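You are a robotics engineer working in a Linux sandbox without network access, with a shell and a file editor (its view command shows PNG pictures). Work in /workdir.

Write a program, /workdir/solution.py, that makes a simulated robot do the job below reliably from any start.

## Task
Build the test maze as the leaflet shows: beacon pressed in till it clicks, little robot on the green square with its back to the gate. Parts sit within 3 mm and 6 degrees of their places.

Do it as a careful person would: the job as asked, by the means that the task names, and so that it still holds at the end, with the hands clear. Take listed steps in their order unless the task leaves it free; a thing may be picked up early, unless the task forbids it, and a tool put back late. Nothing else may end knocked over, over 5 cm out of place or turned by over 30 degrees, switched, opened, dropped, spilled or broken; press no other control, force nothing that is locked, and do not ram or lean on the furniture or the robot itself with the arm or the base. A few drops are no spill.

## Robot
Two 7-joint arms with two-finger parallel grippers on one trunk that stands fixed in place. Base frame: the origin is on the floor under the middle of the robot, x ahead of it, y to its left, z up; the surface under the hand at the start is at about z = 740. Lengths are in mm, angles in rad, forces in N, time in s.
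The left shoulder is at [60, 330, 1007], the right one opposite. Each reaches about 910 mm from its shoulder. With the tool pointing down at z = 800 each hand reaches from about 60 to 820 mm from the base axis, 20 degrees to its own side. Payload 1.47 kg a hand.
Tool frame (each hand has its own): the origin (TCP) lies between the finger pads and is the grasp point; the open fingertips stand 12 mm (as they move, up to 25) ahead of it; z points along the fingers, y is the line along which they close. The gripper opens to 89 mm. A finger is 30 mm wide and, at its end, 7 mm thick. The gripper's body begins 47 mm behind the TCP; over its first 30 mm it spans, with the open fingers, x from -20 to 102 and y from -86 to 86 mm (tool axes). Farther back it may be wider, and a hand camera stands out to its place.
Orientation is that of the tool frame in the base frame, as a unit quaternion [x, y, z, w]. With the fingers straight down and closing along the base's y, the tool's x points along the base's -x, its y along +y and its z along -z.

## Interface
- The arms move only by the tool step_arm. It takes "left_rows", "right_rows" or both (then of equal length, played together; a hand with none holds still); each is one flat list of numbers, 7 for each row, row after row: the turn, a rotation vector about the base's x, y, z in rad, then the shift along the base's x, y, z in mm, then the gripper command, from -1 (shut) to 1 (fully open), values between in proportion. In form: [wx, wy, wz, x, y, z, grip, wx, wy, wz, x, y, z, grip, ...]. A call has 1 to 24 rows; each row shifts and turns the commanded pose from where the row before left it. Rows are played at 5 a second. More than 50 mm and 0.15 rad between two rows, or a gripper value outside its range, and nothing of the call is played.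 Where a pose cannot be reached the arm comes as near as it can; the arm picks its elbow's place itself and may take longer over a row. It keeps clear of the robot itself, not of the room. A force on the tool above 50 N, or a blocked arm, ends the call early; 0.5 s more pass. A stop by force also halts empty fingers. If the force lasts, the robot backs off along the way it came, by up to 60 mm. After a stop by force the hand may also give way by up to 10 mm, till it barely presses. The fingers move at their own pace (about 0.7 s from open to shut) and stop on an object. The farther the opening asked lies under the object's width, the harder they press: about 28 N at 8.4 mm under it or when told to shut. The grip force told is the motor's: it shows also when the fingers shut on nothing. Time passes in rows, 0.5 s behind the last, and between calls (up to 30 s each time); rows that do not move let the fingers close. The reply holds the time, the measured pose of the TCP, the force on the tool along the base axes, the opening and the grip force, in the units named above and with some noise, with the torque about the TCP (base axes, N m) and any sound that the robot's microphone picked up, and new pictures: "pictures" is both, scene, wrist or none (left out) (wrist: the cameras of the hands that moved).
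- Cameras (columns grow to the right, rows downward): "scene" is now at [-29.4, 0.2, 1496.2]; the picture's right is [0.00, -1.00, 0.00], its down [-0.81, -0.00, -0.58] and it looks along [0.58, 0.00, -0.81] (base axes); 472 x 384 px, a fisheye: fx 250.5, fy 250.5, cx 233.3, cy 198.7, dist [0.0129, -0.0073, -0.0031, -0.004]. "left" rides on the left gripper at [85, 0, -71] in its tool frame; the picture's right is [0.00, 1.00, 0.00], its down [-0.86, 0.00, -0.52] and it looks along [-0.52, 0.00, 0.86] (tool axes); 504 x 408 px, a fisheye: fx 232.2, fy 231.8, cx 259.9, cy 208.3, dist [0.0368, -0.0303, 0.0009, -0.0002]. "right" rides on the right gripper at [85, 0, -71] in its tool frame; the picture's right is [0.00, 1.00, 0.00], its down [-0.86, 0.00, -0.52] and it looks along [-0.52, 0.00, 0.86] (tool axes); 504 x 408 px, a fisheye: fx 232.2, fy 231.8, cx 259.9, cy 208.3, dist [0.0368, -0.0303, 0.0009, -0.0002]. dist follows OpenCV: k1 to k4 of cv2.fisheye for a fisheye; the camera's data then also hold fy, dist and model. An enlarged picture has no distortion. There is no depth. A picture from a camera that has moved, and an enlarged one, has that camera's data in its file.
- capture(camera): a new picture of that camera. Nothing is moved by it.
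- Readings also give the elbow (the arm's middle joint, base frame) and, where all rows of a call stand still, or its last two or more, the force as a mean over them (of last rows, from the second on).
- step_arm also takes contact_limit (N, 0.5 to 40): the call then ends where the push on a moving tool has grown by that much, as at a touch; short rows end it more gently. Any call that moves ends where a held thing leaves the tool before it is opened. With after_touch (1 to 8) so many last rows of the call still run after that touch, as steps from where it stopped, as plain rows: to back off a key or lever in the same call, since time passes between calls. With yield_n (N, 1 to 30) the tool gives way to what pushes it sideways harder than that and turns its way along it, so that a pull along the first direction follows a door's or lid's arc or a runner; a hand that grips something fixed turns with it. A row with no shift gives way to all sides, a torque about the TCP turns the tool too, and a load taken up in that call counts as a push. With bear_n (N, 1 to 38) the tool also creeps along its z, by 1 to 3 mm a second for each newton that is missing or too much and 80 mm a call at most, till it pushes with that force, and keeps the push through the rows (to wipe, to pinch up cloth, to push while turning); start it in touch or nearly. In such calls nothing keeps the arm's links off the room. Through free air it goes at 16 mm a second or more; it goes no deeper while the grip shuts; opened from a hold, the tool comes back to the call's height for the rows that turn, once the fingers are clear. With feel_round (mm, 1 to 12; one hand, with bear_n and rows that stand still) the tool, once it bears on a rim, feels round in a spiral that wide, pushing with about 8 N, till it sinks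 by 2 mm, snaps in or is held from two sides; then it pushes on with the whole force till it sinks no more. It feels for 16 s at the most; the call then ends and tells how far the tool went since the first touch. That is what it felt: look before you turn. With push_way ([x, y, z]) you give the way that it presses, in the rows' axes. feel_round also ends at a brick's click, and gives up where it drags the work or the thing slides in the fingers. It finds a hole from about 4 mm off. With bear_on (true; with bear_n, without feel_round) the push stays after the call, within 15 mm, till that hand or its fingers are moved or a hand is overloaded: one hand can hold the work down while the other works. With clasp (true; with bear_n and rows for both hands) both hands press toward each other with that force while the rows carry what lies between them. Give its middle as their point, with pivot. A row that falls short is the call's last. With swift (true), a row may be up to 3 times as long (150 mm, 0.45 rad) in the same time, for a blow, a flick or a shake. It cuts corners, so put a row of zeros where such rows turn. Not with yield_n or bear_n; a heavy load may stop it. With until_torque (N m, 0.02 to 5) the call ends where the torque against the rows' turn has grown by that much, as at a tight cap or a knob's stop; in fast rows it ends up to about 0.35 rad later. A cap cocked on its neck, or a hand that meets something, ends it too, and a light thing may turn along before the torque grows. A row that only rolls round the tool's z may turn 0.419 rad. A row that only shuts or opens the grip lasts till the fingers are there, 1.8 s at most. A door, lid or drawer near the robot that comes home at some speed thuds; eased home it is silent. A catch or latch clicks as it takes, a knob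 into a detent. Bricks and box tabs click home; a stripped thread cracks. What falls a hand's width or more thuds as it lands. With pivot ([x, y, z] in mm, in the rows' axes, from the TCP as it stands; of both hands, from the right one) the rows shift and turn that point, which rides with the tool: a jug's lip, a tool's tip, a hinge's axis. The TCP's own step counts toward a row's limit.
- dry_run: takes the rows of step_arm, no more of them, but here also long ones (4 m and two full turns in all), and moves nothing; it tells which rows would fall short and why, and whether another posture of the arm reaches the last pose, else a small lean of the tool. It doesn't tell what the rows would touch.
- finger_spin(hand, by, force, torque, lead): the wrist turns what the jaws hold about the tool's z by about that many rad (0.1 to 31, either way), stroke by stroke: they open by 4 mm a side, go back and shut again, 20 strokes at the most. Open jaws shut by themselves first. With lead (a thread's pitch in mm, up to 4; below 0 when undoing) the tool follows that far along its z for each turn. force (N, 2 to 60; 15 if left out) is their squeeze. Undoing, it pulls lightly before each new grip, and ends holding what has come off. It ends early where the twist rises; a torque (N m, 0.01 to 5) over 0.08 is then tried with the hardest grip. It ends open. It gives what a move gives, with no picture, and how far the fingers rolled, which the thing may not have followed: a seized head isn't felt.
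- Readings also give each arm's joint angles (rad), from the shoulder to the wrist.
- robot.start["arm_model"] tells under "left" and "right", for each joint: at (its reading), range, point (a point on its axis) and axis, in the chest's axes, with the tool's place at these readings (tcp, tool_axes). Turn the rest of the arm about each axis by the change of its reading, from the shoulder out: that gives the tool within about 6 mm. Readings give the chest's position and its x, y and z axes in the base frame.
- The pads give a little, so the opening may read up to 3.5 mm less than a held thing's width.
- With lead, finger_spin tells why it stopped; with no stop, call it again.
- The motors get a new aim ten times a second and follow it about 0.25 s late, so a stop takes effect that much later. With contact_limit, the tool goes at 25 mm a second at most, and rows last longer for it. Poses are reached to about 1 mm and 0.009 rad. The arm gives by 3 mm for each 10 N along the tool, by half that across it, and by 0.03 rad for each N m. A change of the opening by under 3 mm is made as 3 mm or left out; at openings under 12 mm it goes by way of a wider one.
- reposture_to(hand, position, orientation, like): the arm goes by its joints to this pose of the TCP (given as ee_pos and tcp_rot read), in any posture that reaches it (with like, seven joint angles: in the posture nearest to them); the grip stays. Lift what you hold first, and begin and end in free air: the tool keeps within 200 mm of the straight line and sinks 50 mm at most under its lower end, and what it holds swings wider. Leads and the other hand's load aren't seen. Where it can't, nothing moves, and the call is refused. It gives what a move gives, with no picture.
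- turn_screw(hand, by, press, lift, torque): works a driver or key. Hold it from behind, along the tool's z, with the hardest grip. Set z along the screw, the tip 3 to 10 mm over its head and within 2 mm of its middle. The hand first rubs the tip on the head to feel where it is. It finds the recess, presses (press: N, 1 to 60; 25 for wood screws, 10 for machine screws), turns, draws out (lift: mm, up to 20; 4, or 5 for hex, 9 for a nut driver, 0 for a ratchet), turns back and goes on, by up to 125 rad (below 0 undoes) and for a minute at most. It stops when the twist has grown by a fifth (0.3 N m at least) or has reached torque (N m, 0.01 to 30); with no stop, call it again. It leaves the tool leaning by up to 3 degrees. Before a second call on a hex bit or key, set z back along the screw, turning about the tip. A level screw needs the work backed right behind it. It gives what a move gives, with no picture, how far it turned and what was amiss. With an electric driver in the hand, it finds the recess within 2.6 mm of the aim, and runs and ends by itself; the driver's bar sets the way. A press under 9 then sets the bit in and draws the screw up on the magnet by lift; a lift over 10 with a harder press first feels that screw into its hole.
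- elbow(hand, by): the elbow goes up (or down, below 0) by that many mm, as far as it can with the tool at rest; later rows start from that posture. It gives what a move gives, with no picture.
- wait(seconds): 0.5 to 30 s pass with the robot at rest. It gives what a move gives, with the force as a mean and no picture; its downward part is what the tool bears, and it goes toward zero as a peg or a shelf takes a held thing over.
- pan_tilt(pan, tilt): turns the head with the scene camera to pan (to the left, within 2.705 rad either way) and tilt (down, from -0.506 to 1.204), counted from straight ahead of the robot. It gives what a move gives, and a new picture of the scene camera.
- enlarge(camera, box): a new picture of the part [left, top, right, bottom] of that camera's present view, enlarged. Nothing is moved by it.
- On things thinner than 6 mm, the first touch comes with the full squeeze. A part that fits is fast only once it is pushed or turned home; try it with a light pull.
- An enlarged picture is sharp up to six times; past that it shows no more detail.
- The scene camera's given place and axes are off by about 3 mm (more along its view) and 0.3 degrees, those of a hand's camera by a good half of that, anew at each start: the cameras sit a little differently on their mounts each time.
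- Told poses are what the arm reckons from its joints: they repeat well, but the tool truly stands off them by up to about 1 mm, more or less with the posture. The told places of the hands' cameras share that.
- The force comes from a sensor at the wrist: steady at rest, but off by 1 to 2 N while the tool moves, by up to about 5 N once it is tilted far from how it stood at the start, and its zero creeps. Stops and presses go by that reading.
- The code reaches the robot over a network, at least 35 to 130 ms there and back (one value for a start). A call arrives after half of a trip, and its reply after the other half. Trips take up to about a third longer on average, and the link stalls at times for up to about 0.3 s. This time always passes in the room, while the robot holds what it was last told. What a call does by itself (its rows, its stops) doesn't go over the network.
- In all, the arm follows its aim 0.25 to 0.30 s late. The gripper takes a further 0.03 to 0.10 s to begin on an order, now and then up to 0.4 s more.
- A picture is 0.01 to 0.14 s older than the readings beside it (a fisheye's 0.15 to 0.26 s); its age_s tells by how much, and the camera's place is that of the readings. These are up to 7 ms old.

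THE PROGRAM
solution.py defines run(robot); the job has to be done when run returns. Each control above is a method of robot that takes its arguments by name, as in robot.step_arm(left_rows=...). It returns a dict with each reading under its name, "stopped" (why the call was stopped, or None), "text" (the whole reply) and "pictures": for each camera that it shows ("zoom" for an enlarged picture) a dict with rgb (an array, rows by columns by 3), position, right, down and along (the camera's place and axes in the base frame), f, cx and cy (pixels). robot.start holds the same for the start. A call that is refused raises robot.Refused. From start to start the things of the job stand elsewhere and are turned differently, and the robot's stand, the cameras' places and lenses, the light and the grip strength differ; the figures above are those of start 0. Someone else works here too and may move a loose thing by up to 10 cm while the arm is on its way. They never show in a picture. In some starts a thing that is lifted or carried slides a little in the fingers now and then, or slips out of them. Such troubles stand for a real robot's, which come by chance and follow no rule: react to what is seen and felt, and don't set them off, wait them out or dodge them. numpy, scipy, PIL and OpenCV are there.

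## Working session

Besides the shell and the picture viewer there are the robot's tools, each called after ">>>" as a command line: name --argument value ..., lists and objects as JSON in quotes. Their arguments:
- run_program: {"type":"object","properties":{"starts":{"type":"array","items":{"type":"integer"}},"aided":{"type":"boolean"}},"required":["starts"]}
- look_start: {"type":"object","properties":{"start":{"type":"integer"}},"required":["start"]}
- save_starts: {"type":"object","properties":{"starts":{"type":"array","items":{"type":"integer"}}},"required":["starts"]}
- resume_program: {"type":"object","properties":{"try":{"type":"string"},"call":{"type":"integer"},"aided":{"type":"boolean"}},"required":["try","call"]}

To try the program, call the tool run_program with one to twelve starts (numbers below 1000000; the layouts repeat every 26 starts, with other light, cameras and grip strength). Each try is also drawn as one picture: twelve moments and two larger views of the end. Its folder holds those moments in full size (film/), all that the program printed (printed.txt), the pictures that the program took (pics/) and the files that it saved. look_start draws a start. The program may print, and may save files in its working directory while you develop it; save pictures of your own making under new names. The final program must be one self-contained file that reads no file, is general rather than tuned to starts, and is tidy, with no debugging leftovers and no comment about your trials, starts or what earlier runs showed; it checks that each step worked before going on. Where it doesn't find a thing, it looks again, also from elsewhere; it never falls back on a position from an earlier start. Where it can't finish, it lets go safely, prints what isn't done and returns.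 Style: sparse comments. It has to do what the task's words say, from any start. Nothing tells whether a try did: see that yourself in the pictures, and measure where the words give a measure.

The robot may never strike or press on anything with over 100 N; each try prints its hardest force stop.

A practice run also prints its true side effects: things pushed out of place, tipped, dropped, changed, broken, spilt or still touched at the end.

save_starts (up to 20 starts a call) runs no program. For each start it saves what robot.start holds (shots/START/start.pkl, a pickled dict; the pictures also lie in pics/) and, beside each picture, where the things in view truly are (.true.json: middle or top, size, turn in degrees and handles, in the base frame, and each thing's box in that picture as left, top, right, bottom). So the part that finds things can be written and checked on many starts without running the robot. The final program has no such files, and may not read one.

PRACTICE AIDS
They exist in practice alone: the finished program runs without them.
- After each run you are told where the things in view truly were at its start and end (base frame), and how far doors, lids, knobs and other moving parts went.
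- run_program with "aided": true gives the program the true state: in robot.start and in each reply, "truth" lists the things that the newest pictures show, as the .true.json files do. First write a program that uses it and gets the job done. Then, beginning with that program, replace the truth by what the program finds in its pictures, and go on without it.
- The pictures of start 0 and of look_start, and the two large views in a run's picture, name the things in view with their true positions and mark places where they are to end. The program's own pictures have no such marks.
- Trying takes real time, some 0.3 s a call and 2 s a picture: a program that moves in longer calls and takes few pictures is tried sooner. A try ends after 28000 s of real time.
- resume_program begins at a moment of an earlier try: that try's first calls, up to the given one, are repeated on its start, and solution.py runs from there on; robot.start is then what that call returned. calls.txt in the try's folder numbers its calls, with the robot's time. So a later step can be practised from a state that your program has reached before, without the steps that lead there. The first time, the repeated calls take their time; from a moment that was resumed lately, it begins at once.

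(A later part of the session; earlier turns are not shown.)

```bash
cd /workdir && cat src/30_vision.py
```

```text
# ---------------------------------------------------------------- pictures

def blur(image, sigma):
    return cv2.GaussianBlur(image, (0, 0), sigma)


def grown(mask, pixels):
    return cv2.dilate(mask, cv2.getStructuringElement(cv2.MORPH_ELLIPSE, (2 * pixels + 1,) * 2))


def sample(image, uv):
    uv = uv.astype(np.float32)
    return cv2.remap(image, uv[..., 0], uv[..., 1], cv2.INTER_LINEAR, borderMode=cv2.BORDER_REPLICATE)


def colour_maps(image):
    """How well each pixel fits each colour, in a picture balanced so that the table is neutral."""
    hue, saturation, value = cv2.split(cv2.cvtColor(image + np.float32(0.01), cv2.COLOR_RGB2HSV))
    hue = np.where(hue > 300, hue - 360, hue)

    def band(a, b, c, d):
        return np.minimum(ramp(hue, a, b), ramp(hue, d, c))

    maps = [band(-20, 5, 70, 95) * ramp(saturation, 0.05, 0.14) * ramp(saturation, 0.52, 0.42),
            band(-30, -18, 13, 19) * ramp(saturation, 0.33, 0.48),
            band(72, 88, 150, 175) * ramp(saturation, 0.12, 0.22) * ramp(saturation * value, 0.02, 0.04),
            band(36, 41, 58, 68) * ramp(saturation, 0.4, 0.58),
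            band(11, 16, 28, 34) * ramp(saturation, 0.72, 0.84),
            band(185, 200, 240, 260) * ramp(saturation, 0.13, 0.25),
            band(18, 24, 40, 46) * ramp(saturation, 0.38, 0.48) * ramp(saturation, 0.92, 0.8)]
    lit = [ramp(value, 0.022, 0.035) if colour == BLUE else ramp(value, 0.05, 0.09) for colour in range(DARK)]
    return np.dstack([m * share for m, share in zip(maps, lit)] + [ramp(value, 0.3, 0.2)]).astype(np.float32)


class View:
    """A pinhole picture. `known` marks, colour by colour, what things already found account for."""

    def __init__(self, image, pose, focal, centre, valid=None, known=None):
        self.image, self.pose, self.focal, self.centre = image, pose, focal, np.array(centre, float)
        self.size = np.array(image.shape[1::-1])
        self.valid = np.ones(image.shape[:2], np.float32) if valid is None else valid
        self.known = np.zeros(image.shape[:2] + (PLAIN + 1,), np.uint8) if known is None else known
        self.hand, self.floor = [], None

    @property
    def eye(self):
        return self.pose[:3, 3]

    @property
    def matrix(self):
        K = np.array([[self.focal, 0, self.centre[0]], [0, self.focal, self.centre[1]], [0, 0, 1]])
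        return K @ inverse(self.pose)[:3]

    def project(self, points):
        p = points @ self.matrix[:, :3].T + self.matrix[:, 3]
        return p[..., :2] / np.maximum(p[..., 2:], 1)

    def rays(self, uv):
        xy = (np.asarray(uv, float) - self.centre) / self.focal
        return np.concatenate([xy, np.ones_like(xy[..., :1])], -1) @ self.pose[:3, :3].T

    def on_level(self, uv, z):
        rays = self.rays(uv)
        return self.eye + rays * (z - self.eye[2]) / np.minimum(rays[..., 2:], -0.05)

    def grain(self, point):
        """Millimetres to the pixel at a point."""
        return max((point - self.eye) @ self.pose[:3, 2], 1) / self.focal

    def shows(self, points, margin=0):
        uv = self.project(points)
        inside = ((uv >= margin) & (uv <= self.size - 1 - margin)).all(-1)
        u, v = np.moveaxis(np.clip(uv, 0, self.size - 1).astype(int), -1, 0)
        return inside & (self.valid[v, u] > 0.5)

    def patch(self, point, radius, grain):
        """The surroundings of a point at about that many millimetres to the pixel."""
        own = self.grain(point)
        stretch = norm(point - self.eye) / (own * self.focal)
        middle, reach = self.project(point), 1.15 * radius * stretch / own + 3
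        low = np.clip(middle - reach, 0, self.size).astype(int)
        high = np.clip(middle + reach, 0, self.size).astype(int)
        scale = min(1.0, own / grain)
        if ((high - low) * scale).min() < 6:
            return None

        def cut(image):
            image = np.ascontiguousarray(image[low[1]:high[1], low[0]:high[0]])
            layers = [cv2.resize(c, None, fx=scale, fy=scale, interpolation=cv2.INTER_AREA) for c in cv2.split(image)]
            return cv2.merge(layers)

        patch = View(cut(self.image), self.pose, self.focal * scale, (self.centre - low + 0.5) * scale - 0.5,
                     cut(self.valid), cut(self.known))
        patch.hand, patch.floor = self.hand, self.floor
        return patch

    def ahead(self, corners):
        """The part of a polygon that lies in front of the camera."""
        depths = (corners - self.eye) @ self.pose[:3, 2] - 15
        if depths.min() > 0:
            return corners
        kept = []
        for a, b, s, t in zip(corners, np.roll(corners, -1, 0), depths, np.roll(depths, -1)):
            kept += [a] * int(s > 0) + ([a + (b - a) * s / (s - t)] if s * t < 0 else [])
        return np.array(kept)

    def mark(self, things, margin=1.5):
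        """Notes which colours these things put where."""
        for thing in things:
            layers = {}
            for solid in thing.shape.solids:
                for corners, normal, colour in solid.faces:
                    corners = self.ahead(apply(thing.pose, corners))
                    if len(corners) and (self.eye - corners[0]) @ thing.pose[:3, :3] @ normal > 0:
                        colour = PLAIN if thing.kind == 'leaflet' else colour
                        layers.setdefault(colour, []).append(np.clip(self.project(corners), -3e4, 3e4))
            pixels = int(np.clip(round(margin / self.grain(thing.middle)), 1, 12))
            for colour, outlines in layers.items():
                points = np.vstack(outlines)
                low = np.clip(points.min(0) - pixels - 1, 0, self.size).astype(int)
                high = np.clip(points.max(0) + pixels + 2, 0, self.size).astype(int)
                if (high > low).all():
                    layer = np.zeros((high - low)[::-1], np.uint8)
                    for outline in outlines:
                        cv2.fillConvexPoly(layer, np.round((outline - low) * 8).astype(np.int32), 255, shift=3)
                    self.known[low[1]:high[1], low[0]:high[0], colour] |= grown(layer, pixels)
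        known = self.known[::4, ::4]
        ground = (known[..., DARK] > 0) & (known.sum(2) == 255) & (self.valid[::4, ::4] > 0.5)
        if ground.sum() > 50:
            self.floor = np.percentile(self.image[::4, ::4][ground].mean(1), 80)

    def evidence(self):
        """Per colour: +1 where it shows unexplained, 0 where a known thing may hide it, else -1.

        Two more layers hold the strength and the doubled direction of unexplained edges."""
        image = blur(self.image, 0.7)
        colours, known = colour_maps(image), self.known.astype(np.float32) / 255
        unsure = 0.0
        if self.floor:
            unsure = known[..., DARK] * colours[..., GREY] * ramp(image.mean(2) / self.floor, 1.7, 1.3)
            colours[..., GREY] -= unsure
        explained = np.maximum((colours * known[..., :PLAIN])[..., :WOOD].max(2), known[..., PLAIN])
        explained = np.maximum(explained, known[..., GREY] * (1 - colours[..., RED:WOOD].max(2)))
        fresh = colours[..., :DARK] * (1 - known[..., :DARK]) * (1 - known[..., PLAIN:])
        faces = fresh - (1 - colours[..., :DARK]) * (1 - explained[..., None])
        faces[..., GREY] = np.minimum(faces[..., GREY] + 0.7 * unsure, fresh[..., GREY])
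        root = np.sqrt(image)
        gx, gy = cv2.Sobel(root, -1, 1, 0) / 8, cv2.Sobel(root, -1, 0, 1) / 8
        xx, yy, xy = (gx * gx).mean(2), (gy * gy).mean(2), (gx * gy).mean(2)
        gain = 1 / (np.maximum(xx + yy, 0.5 * grown(xx + yy, 1)) + 0.012 ** 2) * (1 - explained)
        edges = np.dstack([(xx - yy) * gain, 2 * xy * gain])
        return np.dstack([faces, edges]) * self.valid[..., None]


def mosaic(tiles, level, xs, ys, grain):
    """Pictures from one place, joined into one that looks straight down."""
    eye = tiles[0].eye
    pose = frame(eye, np.array([-Y, -X, -Z]).T)
    size = int((ys[1] - ys[0]) / grain), int((xs[1] - xs[0]) / grain)
    whole = View(np.zeros(size[::-1] + (3,), np.float32), pose, (eye[2] - level) / grain,
                 ((ys[1] - eye[1]) / grain, (xs[1] - eye[0]) / grain))
    total = np.zeros(size[::-1], np.float32)
    for tile in tiles:
        warp = whole.matrix[:, :3] @ np.linalg.inv(tile.matrix[:, :3])
        u, v = (np.minimum(np.arange(n), np.arange(n)[::-1]).astype(np.float32) for n in tile.size)
        weight = cv2.warpPerspective(np.outer(v, u) * (tile.focal / 1000) ** 3, warp, size).astype(np.float32)
        whole.image += cv2.warpPerspective(tile.image, warp, size) * weight[..., None]
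        total += weight
    whole.image /= total[..., None] + 1e-9
    whole.valid = cv2.erode((total > 0).astype(np.float32), np.ones((9, 9)))
    whole.hand = tiles[0].hand
    return whole


# ---------------------------------------------------------------- fitting shapes to pictures

def blocked(points, eye, planes, slack):
    """Which points convex solids, grown by slack, hide from the eye."""
    if not len(planes) or not len(points):
        return np.zeros(len(points), bool)
    normals = planes[..., :3].reshape(-1, 3).T.astype(np.float32)
    start = (points.astype(np.float32) @ normals).reshape(len(points), *planes.shape[:2]) + planes[..., 3] - slack
    end = planes[..., :3] @ eye + planes[..., 3] - slack
    with np.errstate(divide='ignore', invalid='ignore'):
        t = start / (start - end)
    enter = np.where(start > 0, np.where(end < 0, t, 2), 0).max(2)
    leave = np.where((start <= 0) & (end > 0), t, 1).min(2)
    return (enter < leave).any(1)


def box_planes(boxes, halves):
    normals = np.concatenate([boxes[:, :3, :3], -boxes[:, :3, :3]], 2).transpose(0, 2, 1)
    offsets = -(normals @ boxes[:, :3, 3:])[..., 0] - np.tile(halves, 2)
    return np.concatenate([normals, offsets[..., None]], 2)


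def in_sight(shape, pose, points, view, others):
    """Which of a shape's points are seen, past itself, the hand and other things."""
    world = apply(pose, points)
    seen = view.shows(world, 3)
    boxes, halves = boxes_in(list(others) + view.hand)
    middle = apply(pose, shape.middle[None])[0]
    line = view.eye - middle
    along = np.clip((boxes[:, :3, 3] - middle) @ line / (line @ line), 0, 1)
    near = norm(middle + along[:, None] * line - boxes[:, :3, 3]) < shape.radius + norm(halves)
    towards = world[seen] + 2.0 * unit(view.eye - world[seen])
    seen[seen] = ~blocked(towards, view.eye, box_planes(boxes[near], halves[near]), 0.3)
    seen[seen] = ~blocked(points[seen], apply(inverse(pose), view.eye[None])[0], shape.planes, -0.02)
    return seen


def outline(edges, eyes):
    """Which edge samples show as lines from each eye: creases and silhouettes."""
    left, right = (eyes @ edges[:, k:k + 3].T > (edges[:, :3] * edges[:, k:k + 3]).sum(1) for k in (6, 9))
    sharp = (edges[:, 6:9] * edges[:, 9:12]).sum(1) < 0.75
    return (left ^ right) | (left & right & sharp)


def thinned(rows, weights, count):
    """About `count` of the rows, drawn evenly by weight, and the weight each stands for."""
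    if len(rows) <= count:
        return rows, weights
    marks = (np.arange(count) + 0.5) / count * weights.sum()
    order = np.argsort((np.arange(len(rows)) * 0.618034) % 1)
    return rows[order[np.searchsorted(np.cumsum(weights[order]), marks)]], np.full(count, weights.sum() / count)


class Matcher:
    """Rates poses of a shape near a point against some views."""
    COLOUR_WEIGHT = np.array([0.6, 3, 1.5, 1.5, 2.5, 1.5, 1])
    EDGE_WEIGHT = 3.0

    def __init__(self, views, point, radius, grain):
        patches = [view.patch(point, radius, grain) for view in views]
        self.layers = [(p, np.pad(p.evidence(), ((1, 1), (1, 1), (0, 0)))) for p in patches if p is not None]
        self.samples, self.local = [], False

    def choose(self, shape, count, pose=None, others=(), tint=1.0):
        """Picks the samples to use; with a pose, those seen at that pose. Tint weighs colours against edges."""
        self.samples, self.local = [], pose is not None
        for view, _ in self.layers:
            spots, edges = shape.spots, shape.edges
            if pose is not None:
                eye = apply(inverse(pose), view.eye[None])
                spots = spots[((eye - spots[:, :3]) * spots[:, 3:6]).sum(1) > 0]
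                edges = edges[outline(edges, eye)[0]]
                spots = spots[in_sight(shape, pose, spots[:, :3], view, others)]
                edges = edges[in_sight(shape, pose, edges[:, :3], view, others)]
            spots, areas = thinned(spots, abs(spots[:, 6]) * self.COLOUR_WEIGHT[spots[:, 7].astype(int)], count)
            self.samples.append((spots, tint * areas * np.sign(spots[:, 6])) + thinned(edges, edges[:, 12], count))
        return self

    def rate(self, poses):
        """The score of each pose, and the most that it could have scored."""
        score, most = np.zeros(len(poses)), np.full(len(poses), 1e-9)
        for (view, maps), (spots, areas, edges, lengths) in zip(self.layers, self.samples):
            M = (view.matrix @ poses).astype(np.float32)
            eyes = apply(inverse(poses), view.eye[None])[:, 0]

            def locate(points):
                p = M[..., :3] @ points.T.astype(np.float32) + M[..., 3:]
                u, v = p[:, 0] / p[:, 2], p[:, 1] / p[:, 2]
                column = np.clip(u + 1.5, 0, maps.shape[1] - 1).astype(np.intp)
                row = np.clip(v + 1.5, 0, maps.shape[0] - 1).astype(np.intp)
                return u, v, (row * maps.shape[1] + column) * maps.shape[2]

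            facing = eyes @ spots[:, 3:6].T - (spots[:, :3] * spots[:, 3:6]).sum(1)
            weights = np.maximum(facing / norm(eyes)[:, None], 0) * areas
            score += (maps.take(locate(spots[:, :3])[2] + spots[:, 7].astype(np.intp)) * weights).sum(1)
            most += abs(weights).sum(1)
            u, v, index = locate(edges[:, :3])
            d = M[..., :3] @ edges[:, 3:6].T.astype(np.float32)
            du, dv = d[:, 0] - u * d[:, 2], d[:, 1] - v * d[:, 2]
            square = du * du + dv * dv + 1e-6
            response = (maps.take(index + DARK) * (dv * dv - du * du) - maps.take(index + DARK + 1) * 2 * du * dv) / square
            weights = outline(edges, eyes) * lengths * np.minimum(np.sqrt(square) / view.focal, 1) * self.EDGE_WEIGHT
            score += (response * weights).sum(1)
            most += weights.sum(1)
        return score, most

    def best(self, poses):
        return poses[self.ranking(poses)]

    def ranking(self, poses):
        score, most = np.hstack([self.rate(poses[i:i + 2000]) for i in range(0, len(poses) + 1, 2000)])
        return np.argsort(-score / most if self.local else -score)

    def climb(self, shape, pose, spread, rounds=5, count=150, axes=np.eye(3)):
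        """Cross-entropy search about a pose; spread is in mm and degrees along the given axes."""
        about = apply(pose, shape.middle[None])[0]
        mean, deviation = np.zeros(6), np.array(spread, float) * np.repeat([1, np.pi / 180], 3)
        basis = np.kron(np.eye(2), axes).T
        for _ in range(rounds):
            steps = mean + RNG.standard_normal((count, 6)) * deviation
            steps[0] = mean
            best = steps[self.ranking(nudged(pose, steps @ basis, about))[:count // 12]]
            mean, deviation = best.mean(0), 0.7 * best.std(0) + 0.25 * deviation
        return nudged(pose, mean @ basis, about)


def edge_offsets(view, points, tangents, reach):
    """How far from each point, across its edge, the picture has one; and how much to trust that."""
    uv = view.project(points)
    along = unit(view.project(points + 0.1 * tangents) - uv)
    across = along[:, ::-1] * (1, -1)
    steps = np.arange(-reach - 1.5, reach + 1.6, 0.5)
    lines = uv[:, None] + steps[:, None] * across[:, None]
    profile = sum(sample(view.smooth, lines + k * along[:, None]) for k in (-1.5, 0, 1.5)) / 3
    slope = norm(profile[:, 2:] - profile[:, :-2]) / np.sqrt(3)
    before, peak, after = slope[:, :-2], slope[:, 1:-1], slope[:, 2:]
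    offsets = steps[2:-2] + 0.25 * (before - after) / np.minimum(before - 2 * peak + after, -1e-9)
    strength = peak ** 2 / (peak ** 2 + 0.012 ** 2) * (peak >= before) * (peak > after)
    choice = (strength * np.exp(-0.5 * np.minimum((offsets / (0.6 * reach)) ** 2, 50))).argmax(1)
    rows = np.arange(len(uv))
    return uv, across, np.clip(offsets[rows, choice], -reach, reach), strength[rows, choice]


def refine(shape, pose, views, others, prior, spread, axes=np.eye(3), about=None, reach=1.5):
    """Fits a shape's edges to the views' edges, held to a prior pose. Gives the pose and the share that fits."""
    if about is None:
        about = apply(prior, shape.middle[None])[0]
    stiffness = np.kron(np.eye(2), axes).T / (np.array(spread) * np.repeat([1, np.pi / 180], 3))[:, None]
    sets = []
    for view in views:
        edges = shape.edges[outline(shape.edges, apply(inverse(pose), view.eye[None]))[0]]
        edges = edges[in_sight(shape, pose, edges[:, :3], view, others)]
        if len(edges) >= 6:
            if not hasattr(view, 'smooth'):
                view.smooth = blur(view.image, 0.8)
            sets.append((view, edges))
    share = 0.0
    for distance in (reach, reach, 0.7 * reach, 0.5 * reach, 0.4, 0.3, 0.3) if sets else ():
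        rows, values, fits = [], [], []
        for view, edges in sets:
            points = apply(pose, edges[:, :3])
            grain = view.grain(points.mean(0))
            pixels = max(distance / grain, 1.5)
            uv, across, offset, strength = edge_offsets(view, points, edges[:, 3:6] @ pose[:3, :3].T, round(2 * pixels) / 2)
            slope = np.stack([((view.project(points + 0.01 * e) - uv) * across).sum(1) * 100 for e in np.eye(3)], 1)
            weight = np.sqrt(strength / (1 + (2.5 * offset / pixels) ** 2)) / max(1.0, 0.25 / grain)
            rows.append(np.hstack([slope, np.cross(points - about, slope)]) * weight[:, None])
            values.append(offset * weight)
            fits.append((abs(offset) < max(0.8, 0.3 / grain)) * (strength > 0.4))
        change = pose @ inverse(prior)
        error = np.r_[apply(change, about[None])[0] - about, rotvec(change[:3, :3])]
        A, b = np.vstack(rows + [stiffness]), np.concatenate(values + [-stiffness @ error])
        pose = nudged(pose, np.linalg.solve(A.T @ A, A.T @ b), about)
        share = np.concatenate(fits).mean()
    return pose, share


def sight_axes(sight, side):
    """Two axes across a line of sight, the second near `side`, and one along it."""
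    across = unit(np.cross(side, sight))
    return np.array([across, np.cross(unit(sight), across), unit(sight)]).T


def fit_held(part, view, axes, others):
    """The pose of a held part, which may have slid between the pads, and the share of its edges that show."""
    shape, prior = part.shape, part.pose
    fits = [refine(shape, prior, [view], others, prior, (1, 1, 0.15, 0.3, 0.4, 0.3),
                   sight_axes(part.middle - view.eye, axes[:, 1]), reach=1.0)]
    matcher = Matcher([view], part.middle, shape.radius + 20, 0.7).choose(shape, 200, prior, others, tint=0)
    slides = RNG.standard_normal((6000, 6)) * (4, 0, 4, 0, 0.14, 0) * RNG.uniform(0.3, 1.5, (6000, 1))
    for pose in distinct(matcher.best(nudged(prior, slides @ np.kron(np.eye(2), axes).T, part.middle))[:300], 5, 3):
        pose = matcher.climb(shape, pose, (1, 0, 1, 0, 2, 0), 3, 100, axes)
        pose, share = refine(shape, pose, [view], others, pose, (1.5, 0.5, 1.5, 0.5, 2, 0.5), axes, reach=1.0)
        pose = nearest_twin('beacon', pose, prior) if part.kind == 'beacon' else pose
        fits.append((pose, share - 0.08 - 0.004 * apart(pose, prior)))
    log('  fits', [(round(float(apart(p, prior)), 1), round(float(s), 2)) for p, s in fits])
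    return max(fits, key=lambda fit: fit[1])
```

```bash
cd /workdir && cat src/40_arm.py src/45_scene.py
```

```text
# ---------------------------------------------------------------- the arm and the hand

UPPER, FORE, WRIST = np.array([52.5, 0, 293]), np.array([-77.5, 0, 342.5]), np.array([-76, 0, 246.8])
FULL_OPEN = 89.0


def spin(axis, angles):
    c, s = np.cos(angles), np.sin(angles)
    R = np.zeros(np.shape(angles) + (3, 3))
    i, j = (axis + 1) % 3, (axis + 2) % 3
    R[..., axis, axis], R[..., i, i], R[..., j, j], R[..., j, i], R[..., i, j] = 1, c, c, s, -s
    return R


def wrapped(angles):
    return (angles + np.pi) % (2 * np.pi) - np.pi


class Arm:
    """Kinematics of one arm. The left arm's roll joints count the other way round."""

    def __init__(self, hand, start):
        model = start['arm_model'][hand]
        self.side = 1 if hand == 'left' else -1
        self.signs = np.array([-self.side, 1] * 3 + [-self.side])
        self.shoulder = np.array(model['point'][0]) + start['chest position']
        self.low, self.high = np.array(model['range']).T

    def chain(self, joints):
        """The tool's pose, and each joint's axis and a point on it."""
        q = joints * self.signs
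        R, p = np.eye(3), np.broadcast_to(self.shoulder, q.shape[:-1] + (3,))
        axes, points = [], []
        for i, link in enumerate((None, None, UPPER, FORE, None, WRIST, None)):
            axis = 1 if i % 2 else 2
            R = R @ spin(axis, q[..., i])
            axes.append(R[..., axis] * self.signs[i])
            points.append(p)
            if link is not None:
                p = p + R @ link
        return frame(p, R @ spin(2, np.pi)), np.stack(axes, -2), np.stack(points, -2)

    def tool(self, joints):
        return self.chain(joints)[0]

    def margin(self, joints):
        """How far a posture is from the joints' limits, from stretched and from folded."""
        limits = np.minimum(joints - self.low, self.high - joints).min(-1)
        return np.minimum(limits, np.minimum(joints[..., 3] - 0.42, 2.95 - joints[..., 3]))

    def postures(self, tools):
        """The best posture for each tool pose and its cost, which is infinite out of reach."""
        q7 = np.linspace(-2.85, 2.85, 77)
        R6 = tools[:, None, :3, :3] @ spin(2, -np.pi - q7)
        reach = tools[:, None, :3, 3] - R6 @ WRIST - self.shoulder
        length, pivot = norm(reach), R6[..., 1]
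        cosine = (length ** 2 - UPPER @ UPPER - FORE @ FORE) / (2 * norm(UPPER) * norm(FORE))
        q4 = np.arccos(np.clip(cosine, -1, 1)) + np.arctan2(UPPER[0], UPPER[2]) - np.arctan2(FORE[0], FORE[2])
        local = spin(1, -q4) @ UPPER + FORE
        flat = reach - (reach * pivot).sum(-1, keepdims=True) * pivot
        share = local[..., 2] / norm(flat)
        possible = (abs(cosine) < 1) & (abs(share) < 1)
        rest = np.sqrt(np.maximum(1 - share ** 2, 0))
        options, costs = [], []
        for swing in (-1, 1):
            forearm = unit(flat) * share[..., None] + swing * rest[..., None] * np.cross(pivot, unit(flat))
            across = unit((reach - local[..., 2:] * forearm) * np.sign(local[..., :1]))
            R4 = np.stack([across, np.cross(forearm, across), forearm], -1)
            R3, wrist = R4 @ spin(1, -q4), np.swapaxes(R4, -1, -2) @ R6
            q5 = np.arctan2(-wrist[..., 0, 1], wrist[..., 1, 1])
            q6 = np.arctan2(-wrist[..., 2, 0], wrist[..., 2, 2])
            elbow = R3 @ UPPER
            for flip in (-1, 1):
                q = np.stack([np.arctan2(flip * R3[..., 1, 2], flip * R3[..., 0, 2]),
                              flip * np.arccos(np.clip(R3[..., 2, 2], -1, 1)),
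                              np.arctan2(flip * R3[..., 2, 1], -flip * R3[..., 2, 0]),
                              q4, q5, q6, np.broadcast_to(q7, q4.shape)], -1) * self.signs
                margin = self.margin(q)
                cost = (0.12 * q[..., 0] ** 2 + 0.25 * q[..., 2] ** 2 + 0.12 * q[..., 4] ** 2 + 0.03 * q[..., 6] ** 2
                        + 3 * ramp(margin, 0.55, 0.15) ** 2 + 0.8 * ramp(q6, 0.35, -0.3)
                        + 2 * ramp(elbow[..., 2], 150, -100))
                options.append(q)
                costs.append(np.where(possible & (margin > 0.15) & (elbow[..., 2] > -50), cost, np.inf))
        options, costs = np.concatenate(options, 1), np.concatenate(costs, 1)
        best, rows = costs.argmin(1), np.arange(len(tools))
        return options[rows, best], costs[rows, best]

    def follow(self, joints, tools, steps=8):
        """Where the joints go when the tool moves straight to other poses; and whether it gets there."""
        start = self.tool(joints)
        shift, spin_by = difference(tools, start)
        fine = np.ones(len(joints), bool)
        for share in np.r_[np.arange(1, steps + 1) / steps, 1, 1]:
            aim = frame(start[:, :3, 3] + share * shift, rotation(share * spin_by) @ start[:, :3, :3])
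            tool, axes, points = self.chain(joints)
            J = np.concatenate([np.cross(axes, tool[:, None, :3, 3] - points) / 300, axes], -1)
            offset, twist = difference(aim, tool)
            error = np.concatenate([offset / 300, twist], -1)[..., None]
            change = (J @ np.linalg.solve(np.swapaxes(J, 1, 2) @ J + 1e-4 * np.eye(6), error))[..., 0]
            joints = joints + np.clip(change, -0.3, 0.3)
            fine &= self.margin(joints) > 0.1
        return joints, fine & (norm(difference(tools, self.tool(joints))[0]) < 0.5)

    def spheres(self, joints):
        """Centres and radii of spheres that cover the arm from the elbow to the flange."""
        tool, _, points = self.chain(joints)
        elbow, wrist = points[..., 3, :], points[..., 4, :]
        flange = [tool[..., :3, 3] - back * tool[..., :3, 2] for back in (185, 225, 260)]
        centres = [elbow + share * (wrist - elbow) for share in (0, 0.25, 0.5, 0.75, 1)] + flange
        centres.append((wrist + flange[-1]) / 2)
        return np.stack(centres, -2), np.array([75, 90, 80, 75, 70, 48, 50, 52, 60])


def fingertip(width):
    """How far the fingertips stand ahead of the grasp point."""
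    return np.sqrt(55 ** 2 - (width / 2 - 9) ** 2) - 30.04


PAD_LENGTH, PAD_HALF = 38.0, 15.5
HAND_BODY = [(span(23), span(52), (-85, -46)), (span(32), span(52), (-125, -85)), (span(38), span(48), (-170, -125)),
             ((-58, -33), span(18), (-126, -84)), ((72, 103), span(23), (-102, -60)), ((30, 80), span(16), (-130, -84))]


def hand_boxes(width, gap=0.0):
    """Boxes that cover the hand while each finger goes from a width out by a gap; the first two are the pads."""
    near, far = width / 2, min(width / 2 + gap, FULL_OPEN / 2)
    front, back = fingertip(2 * near), fingertip(2 * far)
    finger = [(span(PAD_HALF), (near, far + 7), (back - PAD_LENGTH, front)),
              (span(9), (near + 7, far + 13.5), (back - 42, front - 7.5)),
              (span(15.5), (near + 2, far + 20), (back - 58, front - 38)),
              (span(7.5), (near + 12, far + 33), (back - 75, front - 50)),
              (span(7.5), (near + 25, max(far + 42, 62)), (back - 100, front - 64))]
    return boxes_of(*[(x, np.multiply(ys, s), z) for x, ys, z in finger for s in (-1, 1)], *HAND_BODY)


class Hand:
    """The parts of the hand that hide things from its camera."""
    kind = 'hand'

    def __init__(self, pose, width):
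        self.pose, self.shape = pose, self
        self.boxes, self.halves = (part[:11] for part in hand_boxes(width))
        self.middle = pose[:3, 3]

    @property
    def solids(self):
        extents = self.boxes[:, :3, 3, None] + self.halves[..., None] * (-1, 1)
        return [block(*extent, PLAIN) for extent in extents]


# ---------------------------------------------------------------- what stands on the table

WALL_RESTS = [np.eye(4), turn(X, 90), turn(X, 180), turn(Y, 90)]
RESTS = {'post': [np.eye(4), turn(Y, 90), turn(Y, 180)], 'wall': WALL_RESTS, 'gate': WALL_RESTS[:2] + WALL_RESTS[3:],
         'beacon': [np.eye(4), turn(Y, 90)],
         'robot': [np.eye(4), turn(X, 109), turn(X, -109), turn(Y, -95), turn(Y, 110.5)]}
SHOWN_BY = {GREY: ('post', 'wall'), RED: ('post', 'wall'), GREEN: ('gate',), YELLOW: ('beacon',), BLUE: ('robot',)}
TABLE_GREY = 0.46


def balance(view):
    """Gains that make the table a neutral middle grey; they are applied to the view."""
    pixels = np.log(view.image[(view.valid > 0.5) & (view.known.max(2) == 0)][::20] + 0.01)
    tints = pixels - pixels[:, 1:2]
    tint = np.median(tints, 0)
    for spread in (0.1, 0.06, 0.04):
        table = norm(tints - tint) <= max(spread, norm(tints - tint).min())
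        tint = np.median(tints[table], 0)
    gains = (TABLE_GREY * np.exp(-tint - np.median(pixels[table, 1]))).astype(np.float32)
    view.image *= gains
    return gains


def locate(kind, views, poses, spread, others=()):
    """The best of these poses of a large thing, refined; None if it doesn't fit."""
    shape, places = SHAPES[kind], apply(poses, SHAPES[kind].middle[None])[:, 0]
    matcher = Matcher(views, places.mean(0), shape.radius + norm(np.ptp(places, axis=0)) / 2, 3.5)
    starts = distinct(matcher.choose(shape, 200, poses[len(poses) // 2]).best(poses)[:100], 5, 4)
    middle = apply(starts[0], shape.middle[None])[0]
    matcher = Matcher(views, middle, shape.radius + 30, 1.5).choose(shape, 400, starts[0], others)
    pose = matcher.best(np.array([matcher.climb(shape, start, (4, 4, 0, 0, 0, 2), 6) for start in starts]))[0]
    pose, _ = refine(shape, pose, views, others, pose, spread, reach=2.5)
    score, most = matcher.rate(pose[None])
    return Thing(kind, pose) if score[0] > 0.35 * most[0] else None


def right_way_up(pose, views):
    """The gate's pose, turned over if need be: its tongues are square at the top and chamfered at the foot."""
    poses = np.array([pose, pose @ frame(HEIGHT * Z) @ turn(X, 180)])
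    corners = apply(poses, combinations((-36.3, 36.3), (-2, 0, 2), (33.2, 33.8)))
    green = np.mean([colour_maps(sample(view.image, view.project(corners)))[..., GREEN] for view in views], (0, 2))
    return poses[(green + 0.3 * poses[:, 2, 2] + (0.08, 0)).argmax()]


def turned_robot(pose, degrees):
    """The little robot turned about the long axis of its body, which then looks much the same."""
    return pose @ frame(-6.7 * X) @ turn(Z, degrees) @ frame(6.7 * X)


def lowest(kind, pose):
    return apply(pose, SHAPES[kind].corners)[..., 2].min(-1)


class Scene:
    """The fixtures and the parts, as last seen."""

    def __init__(self, board):
        self.board, self.fixtures, self.parts = board, [board], []
        self.table = board.pose[2, 3] - SLAB
        self.limits = np.array([(250, 950), (-650, 650)])

    def loose(self, kind=None):
        return [part for part in self.parts if part.goal is None and kind in (None, part.kind)]

    def placed(self, kind=None):
        return [part for part in self.parts if part.goal is not None and kind in (None, part.kind)]

    def lacking(self):
        return [kind for kind, count in PARTS.items() if sum(part.kind == kind for part in self.parts) < count]

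    def on_board(self, part):
        return (abs(apply(inverse(self.board.pose), part.middle[None])[0, :2]) < (1.5 * PITCH + 8, 2 * PITCH + 8)).all()

    def move_board(self, pose):
        self.board.pose = pose
        for part in self.placed():
            part.pose = pose @ part.goal

    def things(self, *but):
        return [thing for thing in self.fixtures + self.parts if thing not in but]

    def find_fixtures(self, views):
        x, y, _ = self.board.pose[:3, 3]
        for view in views:
            view.known[:] = 0
            view.mark([self.board] + view.hand)
        grid = combinations(np.arange(150, 300, 5) + x, np.arange(-252, 253, 7) + y, [self.table + 5], range(-8, 9, 2))
        poses = frame(grid[:, :3]) @ turn(Z, grid[:, 3]) @ turn(Y, 30)
        found = [locate('leaflet', views, poses, (3, 3, 0.3, 0.05, 0.3, 2), self.fixtures)]
        for kind in ('wall holder', 'post holder'):
            grid = combinations(np.arange(-80, 81, 10) + x, np.arange(-420, 421, 7) + y, [self.table], range(-20, 21, 5))
            found.append(locate(kind, views, frame(grid[:, :3]) @ turn(Z, grid[:, 3]), (3, 3, 0.1, 0.03, 0.03, 2)))
            for view in views:
                view.mark(filter(None, found), 3)
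        self.fixtures = list({thing.kind: thing for thing in self.fixtures + found if thing}.values())

    def find_edges(self, view):
        """Notes how far the table reaches to either side."""
        colours = colour_maps(blur(view.image, 2))
        plain = (colours.max(2) < 0.3) & (view.valid > 0.5)
        columns = np.flatnonzero(plain.sum(0) > 0.15 * len(plain))
        ends = view.on_level([(columns[-1], 0), (columns[0], 0)], self.table)[:, 1]
        self.limits[1] = ends + (10, -10)

    def support(self, points):
        """The height of what lies under each point."""
        heights = np.full(len(points), self.table)
        for thing in self.fixtures:
            if thing.kind != 'leaflet':
                box, half = thing.pose @ thing.shape.boxes[0], thing.shape.halves[0]
                over = (abs(apply(inverse(box), points)[:, :2]) < half[:2]).all(1)
                heights[over] = box[2, 3] + half[2]
        return heights

    def gap_under(self, kind, pose):
        """How far a part is above the table, the board or a holder; a peg may be in a hole of the last two."""
        corners = apply(pose, SHAPES[kind].corners)
        support = self.support(corners)
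        gap = (corners[:, 2] - support).min()
        holed = kind in ('post', 'beacon') and lean(pose) < 10 and support.min() > self.table + PEG
        return gap + PEG * (holed and gap < -PEG / 2)

    def guesses(self, kind, colour, view, uv, count, rests):
        """Poses of a part that put a spot of this colour on a pixel: in these rests, or else lying anyhow."""
        shape = SHAPES[kind]
        raised = RNG.choice([0, 6, SLAB], count, p=[0.4, 0.2, 0.4]).astype(float)
        if rests:
            odds = np.where(np.arange(len(rests)) < 2, 4, 1)
            poses = turn(Z, RNG.uniform(0, 360, count)) @ RNG.choice(rests, count, p=odds / odds.sum())
        else:
            poses = frame(R=Rotation.from_quat(RNG.standard_normal((count, 4))).as_matrix())
            raised += RNG.uniform(-HEIGHT, HEIGHT, count).clip(0) * (raised == SLAB)
        spots = shape.spots[shape.spots[:, 7] == colour]
        spots = spots[RNG.choice(len(spots), count, p=spots[:, 6] / spots[:, 6].sum())]
        offsets, normals = ((poses[:, :3, :3] @ spots[:, k:k + 3, None])[..., 0] for k in (0, 3))
        ray, heights = view.rays(uv), offsets[:, 2] - lowest(kind, poses)
        poses[:, :3, 3] = view.eye + ray * ((self.table + raised + heights - view.eye[2]) / ray[2])[:, None] - offsets
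        under = self.support(apply(poses, shape.middle[None])[:, 0]) - self.table
        return poses[(normals @ ray < 0.2) & np.where(under > 0, raised >= under - 2, raised <= (0 if rests else 6))]

    def improved(self, kind, guesses, matcher, count, spread):
        """The best few different guesses, each improved, with their scores."""
        shape, trials = SHAPES[kind], []
        poses = matcher.choose(shape, 110).best(guesses)[:400]
        poses = poses[part_clearance(kind, poses, self.things()) > -7]
        while len(poses) and len(trials) < count:
            pose = matcher.climb(shape, poses[0], spread, 5, 120)
            trials.append((matcher.rate(pose[None])[0][0], kind, pose))
            moves = norm(apply(poses, shape.middle[None])[:, 0] - apply(poses[0], shape.middle[None]))
            alike = (poses[:, :3, :3] * poses[0, :3, :3]).sum(1)[:, 0 if kind == 'robot' else 2:].min(1)
            poses = poses[(moves > 8) | (alike < 0.8)]
        return trials

    def fit(self, kind, pose, views, spread, others):
        """A part fitted from a rough pose, with its score and the share of the most that it could score."""
        shape, part = SHAPES[kind], Thing(kind, pose)
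        radius = shape.radius + 3 * spread[0]
        matcher = Matcher(views, part.middle, radius, 0.9)
        patches = [patch for patch in (view.patch(part.middle, radius, 0.2) for view in views) if patch]
        if not matcher.layers:
            return part
        eye = max(patches, key=lambda patch: self.visible(part, patch, others) / patch.grain(part.middle)).eye

        def rated(start, play):
            pose, share = refine(shape, start, patches, others, start, play)
            score, most = matcher.choose(shape, 250, pose, others).rate(pose[None])
            return (score[0] / most[0] + share) / 2, score[0], pose

        climbed = matcher.choose(shape, 120, pose, others).climb(shape, pose, spread, 6, 200)
        best = max((rated(start, (2, 2, 2, 3, 3, 5)) for start in (pose, climbed)), key=lambda fit: fit[0])
        level = self.grounded(kind, self.upright(kind, best[2]), eye)
        if level is not None:
            climbed = matcher.choose(shape, 120, level, others).climb(shape, level, (1.5, 1.5, 0, 0, 0, 3), 4, 120)
            resting = max((rated(start, (2, 2, 0.4, 0.1, 0.1, 5)) for start in (level, climbed)), key=lambda fit: fit[0])
            propped = part_clearance(kind, shifted(resting[2], 5 * Z)[None], others)[0] < 1.5
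            if resting[0] > best[0] - (0.04 if propped else 0.2):
                best = resting
        part.quality, part.score, pose = best
        grounded = self.grounded(kind, pose, eye)
        part.pose = pose if grounded is None or abs(grounded - pose)[2, 3] < 1 else grounded
        if part_clearance(kind, part.pose[None], others)[0] > 3:
            afloat, tipping = self.gap_under(kind, part.pose) > 3, level is None and kind != 'robot'
            part.quality *= 0.5 if afloat else 0.7 if tipping else 1.0
        if kind == 'beacon':
            part.pose = min(twins(kind, part.pose), key=lambda twin: twin[2, 0])
        if kind == 'gate':
            part.pose = right_way_up(part.pose, patches)
        return part

    @staticmethod
    def upright(kind, pose):
        """The pose turned level, if that changes it little."""
        ups = {'beacon': [Z, unit(pose[2, :3] * (1, 1, 0))], 'robot': [rest[2, :3] for rest in RESTS['robot']]}
        ups = ups.get(kind, [Z, -Z, X, -X, Y, -Y])
        up = pose[:3, :3] @ max(ups, key=lambda u: pose[2, :3] @ u)
        if up[2] < np.cos(np.radians(25)):
            return None
        return nudged(pose, np.r_[0, 0, 0, unit(np.cross(up, Z)) * np.arccos(min(up[2], 1))],
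                      apply(pose, SHAPES[kind].middle[None])[0])

    def grounded(self, kind, pose, eye):
        """The pose moved along the line of sight until it touches the ground, if the eye could mistake the two."""
        if pose is None:
            return None
        sight = eye - apply(pose, SHAPES[kind].middle[None])[0]
        shift = -self.gap_under(kind, pose) * sight / max(sight[2], 1)
        return shifted(pose, shift) if norm(shift) < 1.5 + 0.035 * norm(sight) else None

    def explain(self, colour, view, uv, views):
        """The part that best accounts for a colour at a pixel, if any does."""
        matcher, parts = Matcher(views, view.on_level(uv, self.table + 25), 95, 1.6), []

        def consider(kind, pose):
            part = self.fit(kind, pose, views, (1.5, 1.5, 2, 4, 4, 4), self.things())
            if part.quality > (0.5 if colour == GREY else 0.28) and part.score > 120 and self.plausible(part):
                parts.append(part)

        def search(kinds, count, few, rests):
            spread, trials = (3, 3, 2, 4, 4, 8) if rests else (3, 3, 3, 10, 10, 10), []
            for kind in kinds:
                guesses = self.guesses(kind, colour, view, uv, count, rests and RESTS[kind][rests])
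                trials += self.improved(kind, guesses, matcher, few, spread)
            trials.sort(key=lambda trial: -trial[0])
            for score, kind, pose in trials[:few]:
                if score > max(50, 0.7 * trials[0][0]):
                    consider(kind, pose)
            return trials[0][0] if trials else 0

        def best():
            return max(parts, key=lambda part: part.score * part.quality ** 2, default=None)

        def wanting():
            return not parts or best().quality < 0.65

        # The little robot hides much of itself, so each of its rests gets its own search.
        if colour == BLUE:
            promise = max(search(['robot'], 5000, 2, slice(i, i + 1)) for i in range(len(RESTS['robot'])))
        else:
            promise = search(SHOWN_BY[colour], 8000, 3, slice(None))
            if parts and wanting():
                search([best().kind], 12000, 4, slice(None))
        if promise > 120 and wanting():
            search([kind for kind in SHOWN_BY[colour] if kind in self.lacking()], 30000, 5, None)
        if parts and colour == BLUE:
            for pose in turned_robot(best().pose, np.array([90, 180, 270])):
                consider('robot', pose)
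        return best()

    def plausible(self, part):
        """Whether a part is over the table and isn't inside something else."""
        place = part.middle[:2]
        body = (part.pose @ part.shape.boxes[:1])[None]
        return (((self.limits[:, 0] < place) & (place < self.limits[:, 1])).all()
                and lowest(part.kind, part.pose) > self.table - 5
                and clearance(body, part.shape.halves[0], self.things(part))[0] > -5)

    def discover(self, views, held=(), within=None):
        """Adds parts for the colours that no known thing accounts for."""
        for view in views:
            view.known[:] = 0
            view.mark(self.things() + view.hand + list(held), 2.5)
        found, tried = [], []
        for colours, least in (((BLUE, YELLOW, GREEN), 0.45), ((RED,), 0.6), ((RED,), 0.22), ((GREY,), 0.6)):
            for view in views:
                for colour, uv in self.peaks(view, colours, least):
                    point = view.on_level(uv, self.table + 25)
                    known = view.known[int(uv[1]), int(uv[0]), colour]
                    if known or (within and not within(point)) or any(norm(point - p) < 14 and c == colour and v is view for c, v, p in tried):
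                        continue
                    tried.append((colour, view, point))
                    part = self.explain(colour, view, uv, views)
                    if part:
                        self.parts.append(part)
                        found.append(part)
                        for other in views:
                            other.mark([part], 2.5)
        return found

    def visible(self, thing, view, others):
        """The share of a thing's near side that a view shows."""
        spots = thing.shape.spots[::max(1, len(thing.shape.spots) // 300)]
        spots = spots[((apply(inverse(thing.pose), view.eye[None]) - spots[:, :3]) * spots[:, 3:6]).sum(1) > 0]
        points = apply(thing.pose, spots[:, :3])
        own = ~blocked(spots[:, :3], apply(inverse(thing.pose), view.eye[None])[0], thing.shape.planes, -0.02)
        return in_sight(thing.shape, thing.pose, spots[own, :3], view, others).mean() if view.shows(points).any() else 0.0

    def follow_fixtures(self, view, held):
        """Puts the fixtures where a close view has them."""
        for thing in self.fixtures:
            others = self.things(thing) + list(held)
            if thing.kind != 'leaflet' and self.visible(thing, view, others) > 0.12:
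                matcher = Matcher([view], thing.middle, thing.shape.radius, 1.0).choose(thing.shape, 300, thing.pose, others)
                pose = matcher.climb(thing.shape, thing.pose, (2, 2, 0, 0, 0, 0), 4, 100)
                pose, share = refine(thing.shape, pose, [view], others, thing.pose, (1, 1, 0.01, 0.01, 0.01, 0.1))
                if share > 0.5:
                    thing.pose = pose
        self.move_board(self.board.pose)

    def follow_board(self, views, held=(), search=2.5):
        """Where some views from one place have the board; None if it doesn't show well."""
        board, others = self.board, self.parts + list(held)
        matcher = Matcher(views, board.middle, board.shape.radius, 1.0).choose(board.shape, 400, board.pose, others)
        steps = np.linspace(-2 * search, 2 * search, 13)
        pose = matcher.best(shifted(board.pose, combinations(steps, steps, [0])))[0]
        pose = matcher.climb(board.shape, pose, (search / 3, search / 3, search, 0, 0, 0.2), 5, 120,
                             sight_axes(board.middle - views[0].eye, Y))
        fits = [refine(board.shape, start, views, others, start, (3, 3, 3, 0.3, 0.3, 0.4)) for start in (board.pose, pose)]
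        pose, share = max(fits, key=lambda fit: fit[1])
        log('  board', (pose - board.pose)[:3, 3], np.degrees(difference(pose, board.pose)[1]), '%.2f %.2f' % (fits[0][1], fits[1][1]))
        return pose if share > 0.45 else None

    def seated(self, part, goal, views):
        """Whether some views show a part in its place, and not raised or back to front."""
        place, others, shape = self.board.pose @ goal, self.things(part), part.shape
        matcher = Matcher(views, apply(place, shape.middle[None])[0], shape.radius + 45, 0.5)
        pose = matcher.choose(shape, 250, place, others, tint=0.2).climb(shape, place, (0.7, 0.7, 2, 1, 1, 1))
        fits = [refine(shape, start, views, others, place, (1, 1, 1, 1.5, 1.5, 2), reach=1.0) for start in (place, pose)]
        pose, share = fits[int(fits[1][1] > fits[0][1] + 0.05)]
        off, turned = misfit(part.kind, pose, place)
        raised = shifted(pose, np.r_[0, 4:41][:, None] * Z)
        rating, *rivals = np.divide(*matcher.choose(shape, 250, pose, others).rate(raised))
        if part.kind == 'robot':
            pose = turned_robot(pose, 180)
            rivals += list(np.divide(*matcher.choose(shape, 250, pose, others).rate(pose[None])))
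        log(' placed', part.kind, (pose - place)[:3, 3], '%.1f %.1f' % (off, turned), '%.2f %.2f' % (fits[0][1], fits[1][1]), 'all %.2f rival %.2f' % (rating, max(rivals)))
        return share > 0.45 and off < 2.5 and turned < 4.5 and rating > max(0.45, *rivals)

    def update(self, view, point, radius, held=()):
        """Brings the loose parts round a point up to date from a close view: refitted, gone or newly seen."""
        def within(place):
            return norm((place - point)[:2]) < radius + 25 and unit(view.eye - place)[2] > 0.3

        self.follow_fixtures(view, held)
        seen, doubtful = [], []
        for part in self.loose():
            others = self.things(part) + list(held)
            share = self.visible(part, view, others)
            if share > 0.35 and within(part.middle):
                view.known[:] = 0
                view.mark(others + view.hand, 1.0)
                again = self.fit(part.kind, part.pose, [view], (2.5, 2.5, 1, 2, 2, 4), others)
                if again.quality > 0.3:
                    part.pose, part.quality = again.pose, again.quality
                    seen.append(part)
                if again.quality < 0.65:
                    doubtful.append((part, again.quality > 0.4 or share < 0.6))
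        self.parts = [part for part in self.parts if part not in dict(doubtful)]
        found = self.discover([view], held, within)
        for part, credible in doubtful:
            heirs = [new for new in found if norm(new.middle - part.middle) < 20]
            for heir in heirs:
                heir.misses = part.misses
                if part in seen and heir.kind == part.kind and heir.quality < part.quality:
                    heir.pose, heir.quality = part.pose, part.quality
            if credible and not heirs:
                self.parts.append(part)

    def peaks(self, view, colours, least):
        """Pixels in the middle of unexplained patches of these colours, the strongest first."""
        centre = view.on_level(view.size / 2, self.table)
        coarse = view.patch(centre, 3000, 1.3)
        evidence, found = np.maximum(coarse.evidence(), 0), []
        grain = coarse.grain(centre)
        for colour in colours:
            strength = blur(evidence[..., colour], 3.2 / grain) * (evidence[..., colour] > 0.5)
            for v, u in np.argwhere((strength > least) & (strength >= grown(strength, int(10 / grain)))):
                uv = (np.array([u, v]) - coarse.centre) * view.focal / coarse.focal + view.centre
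                x, y, _ = view.on_level(uv, self.table + 15)
                if self.limits[0, 0] < x < self.limits[0, 1] and self.limits[1, 0] < y < self.limits[1, 1]:
                    found.append((strength[v, u], colour, np.clip(uv, 0, view.size - 1)))
        return [peak[1:] for peak in sorted(found, key=lambda peak: -peak[0])]
```

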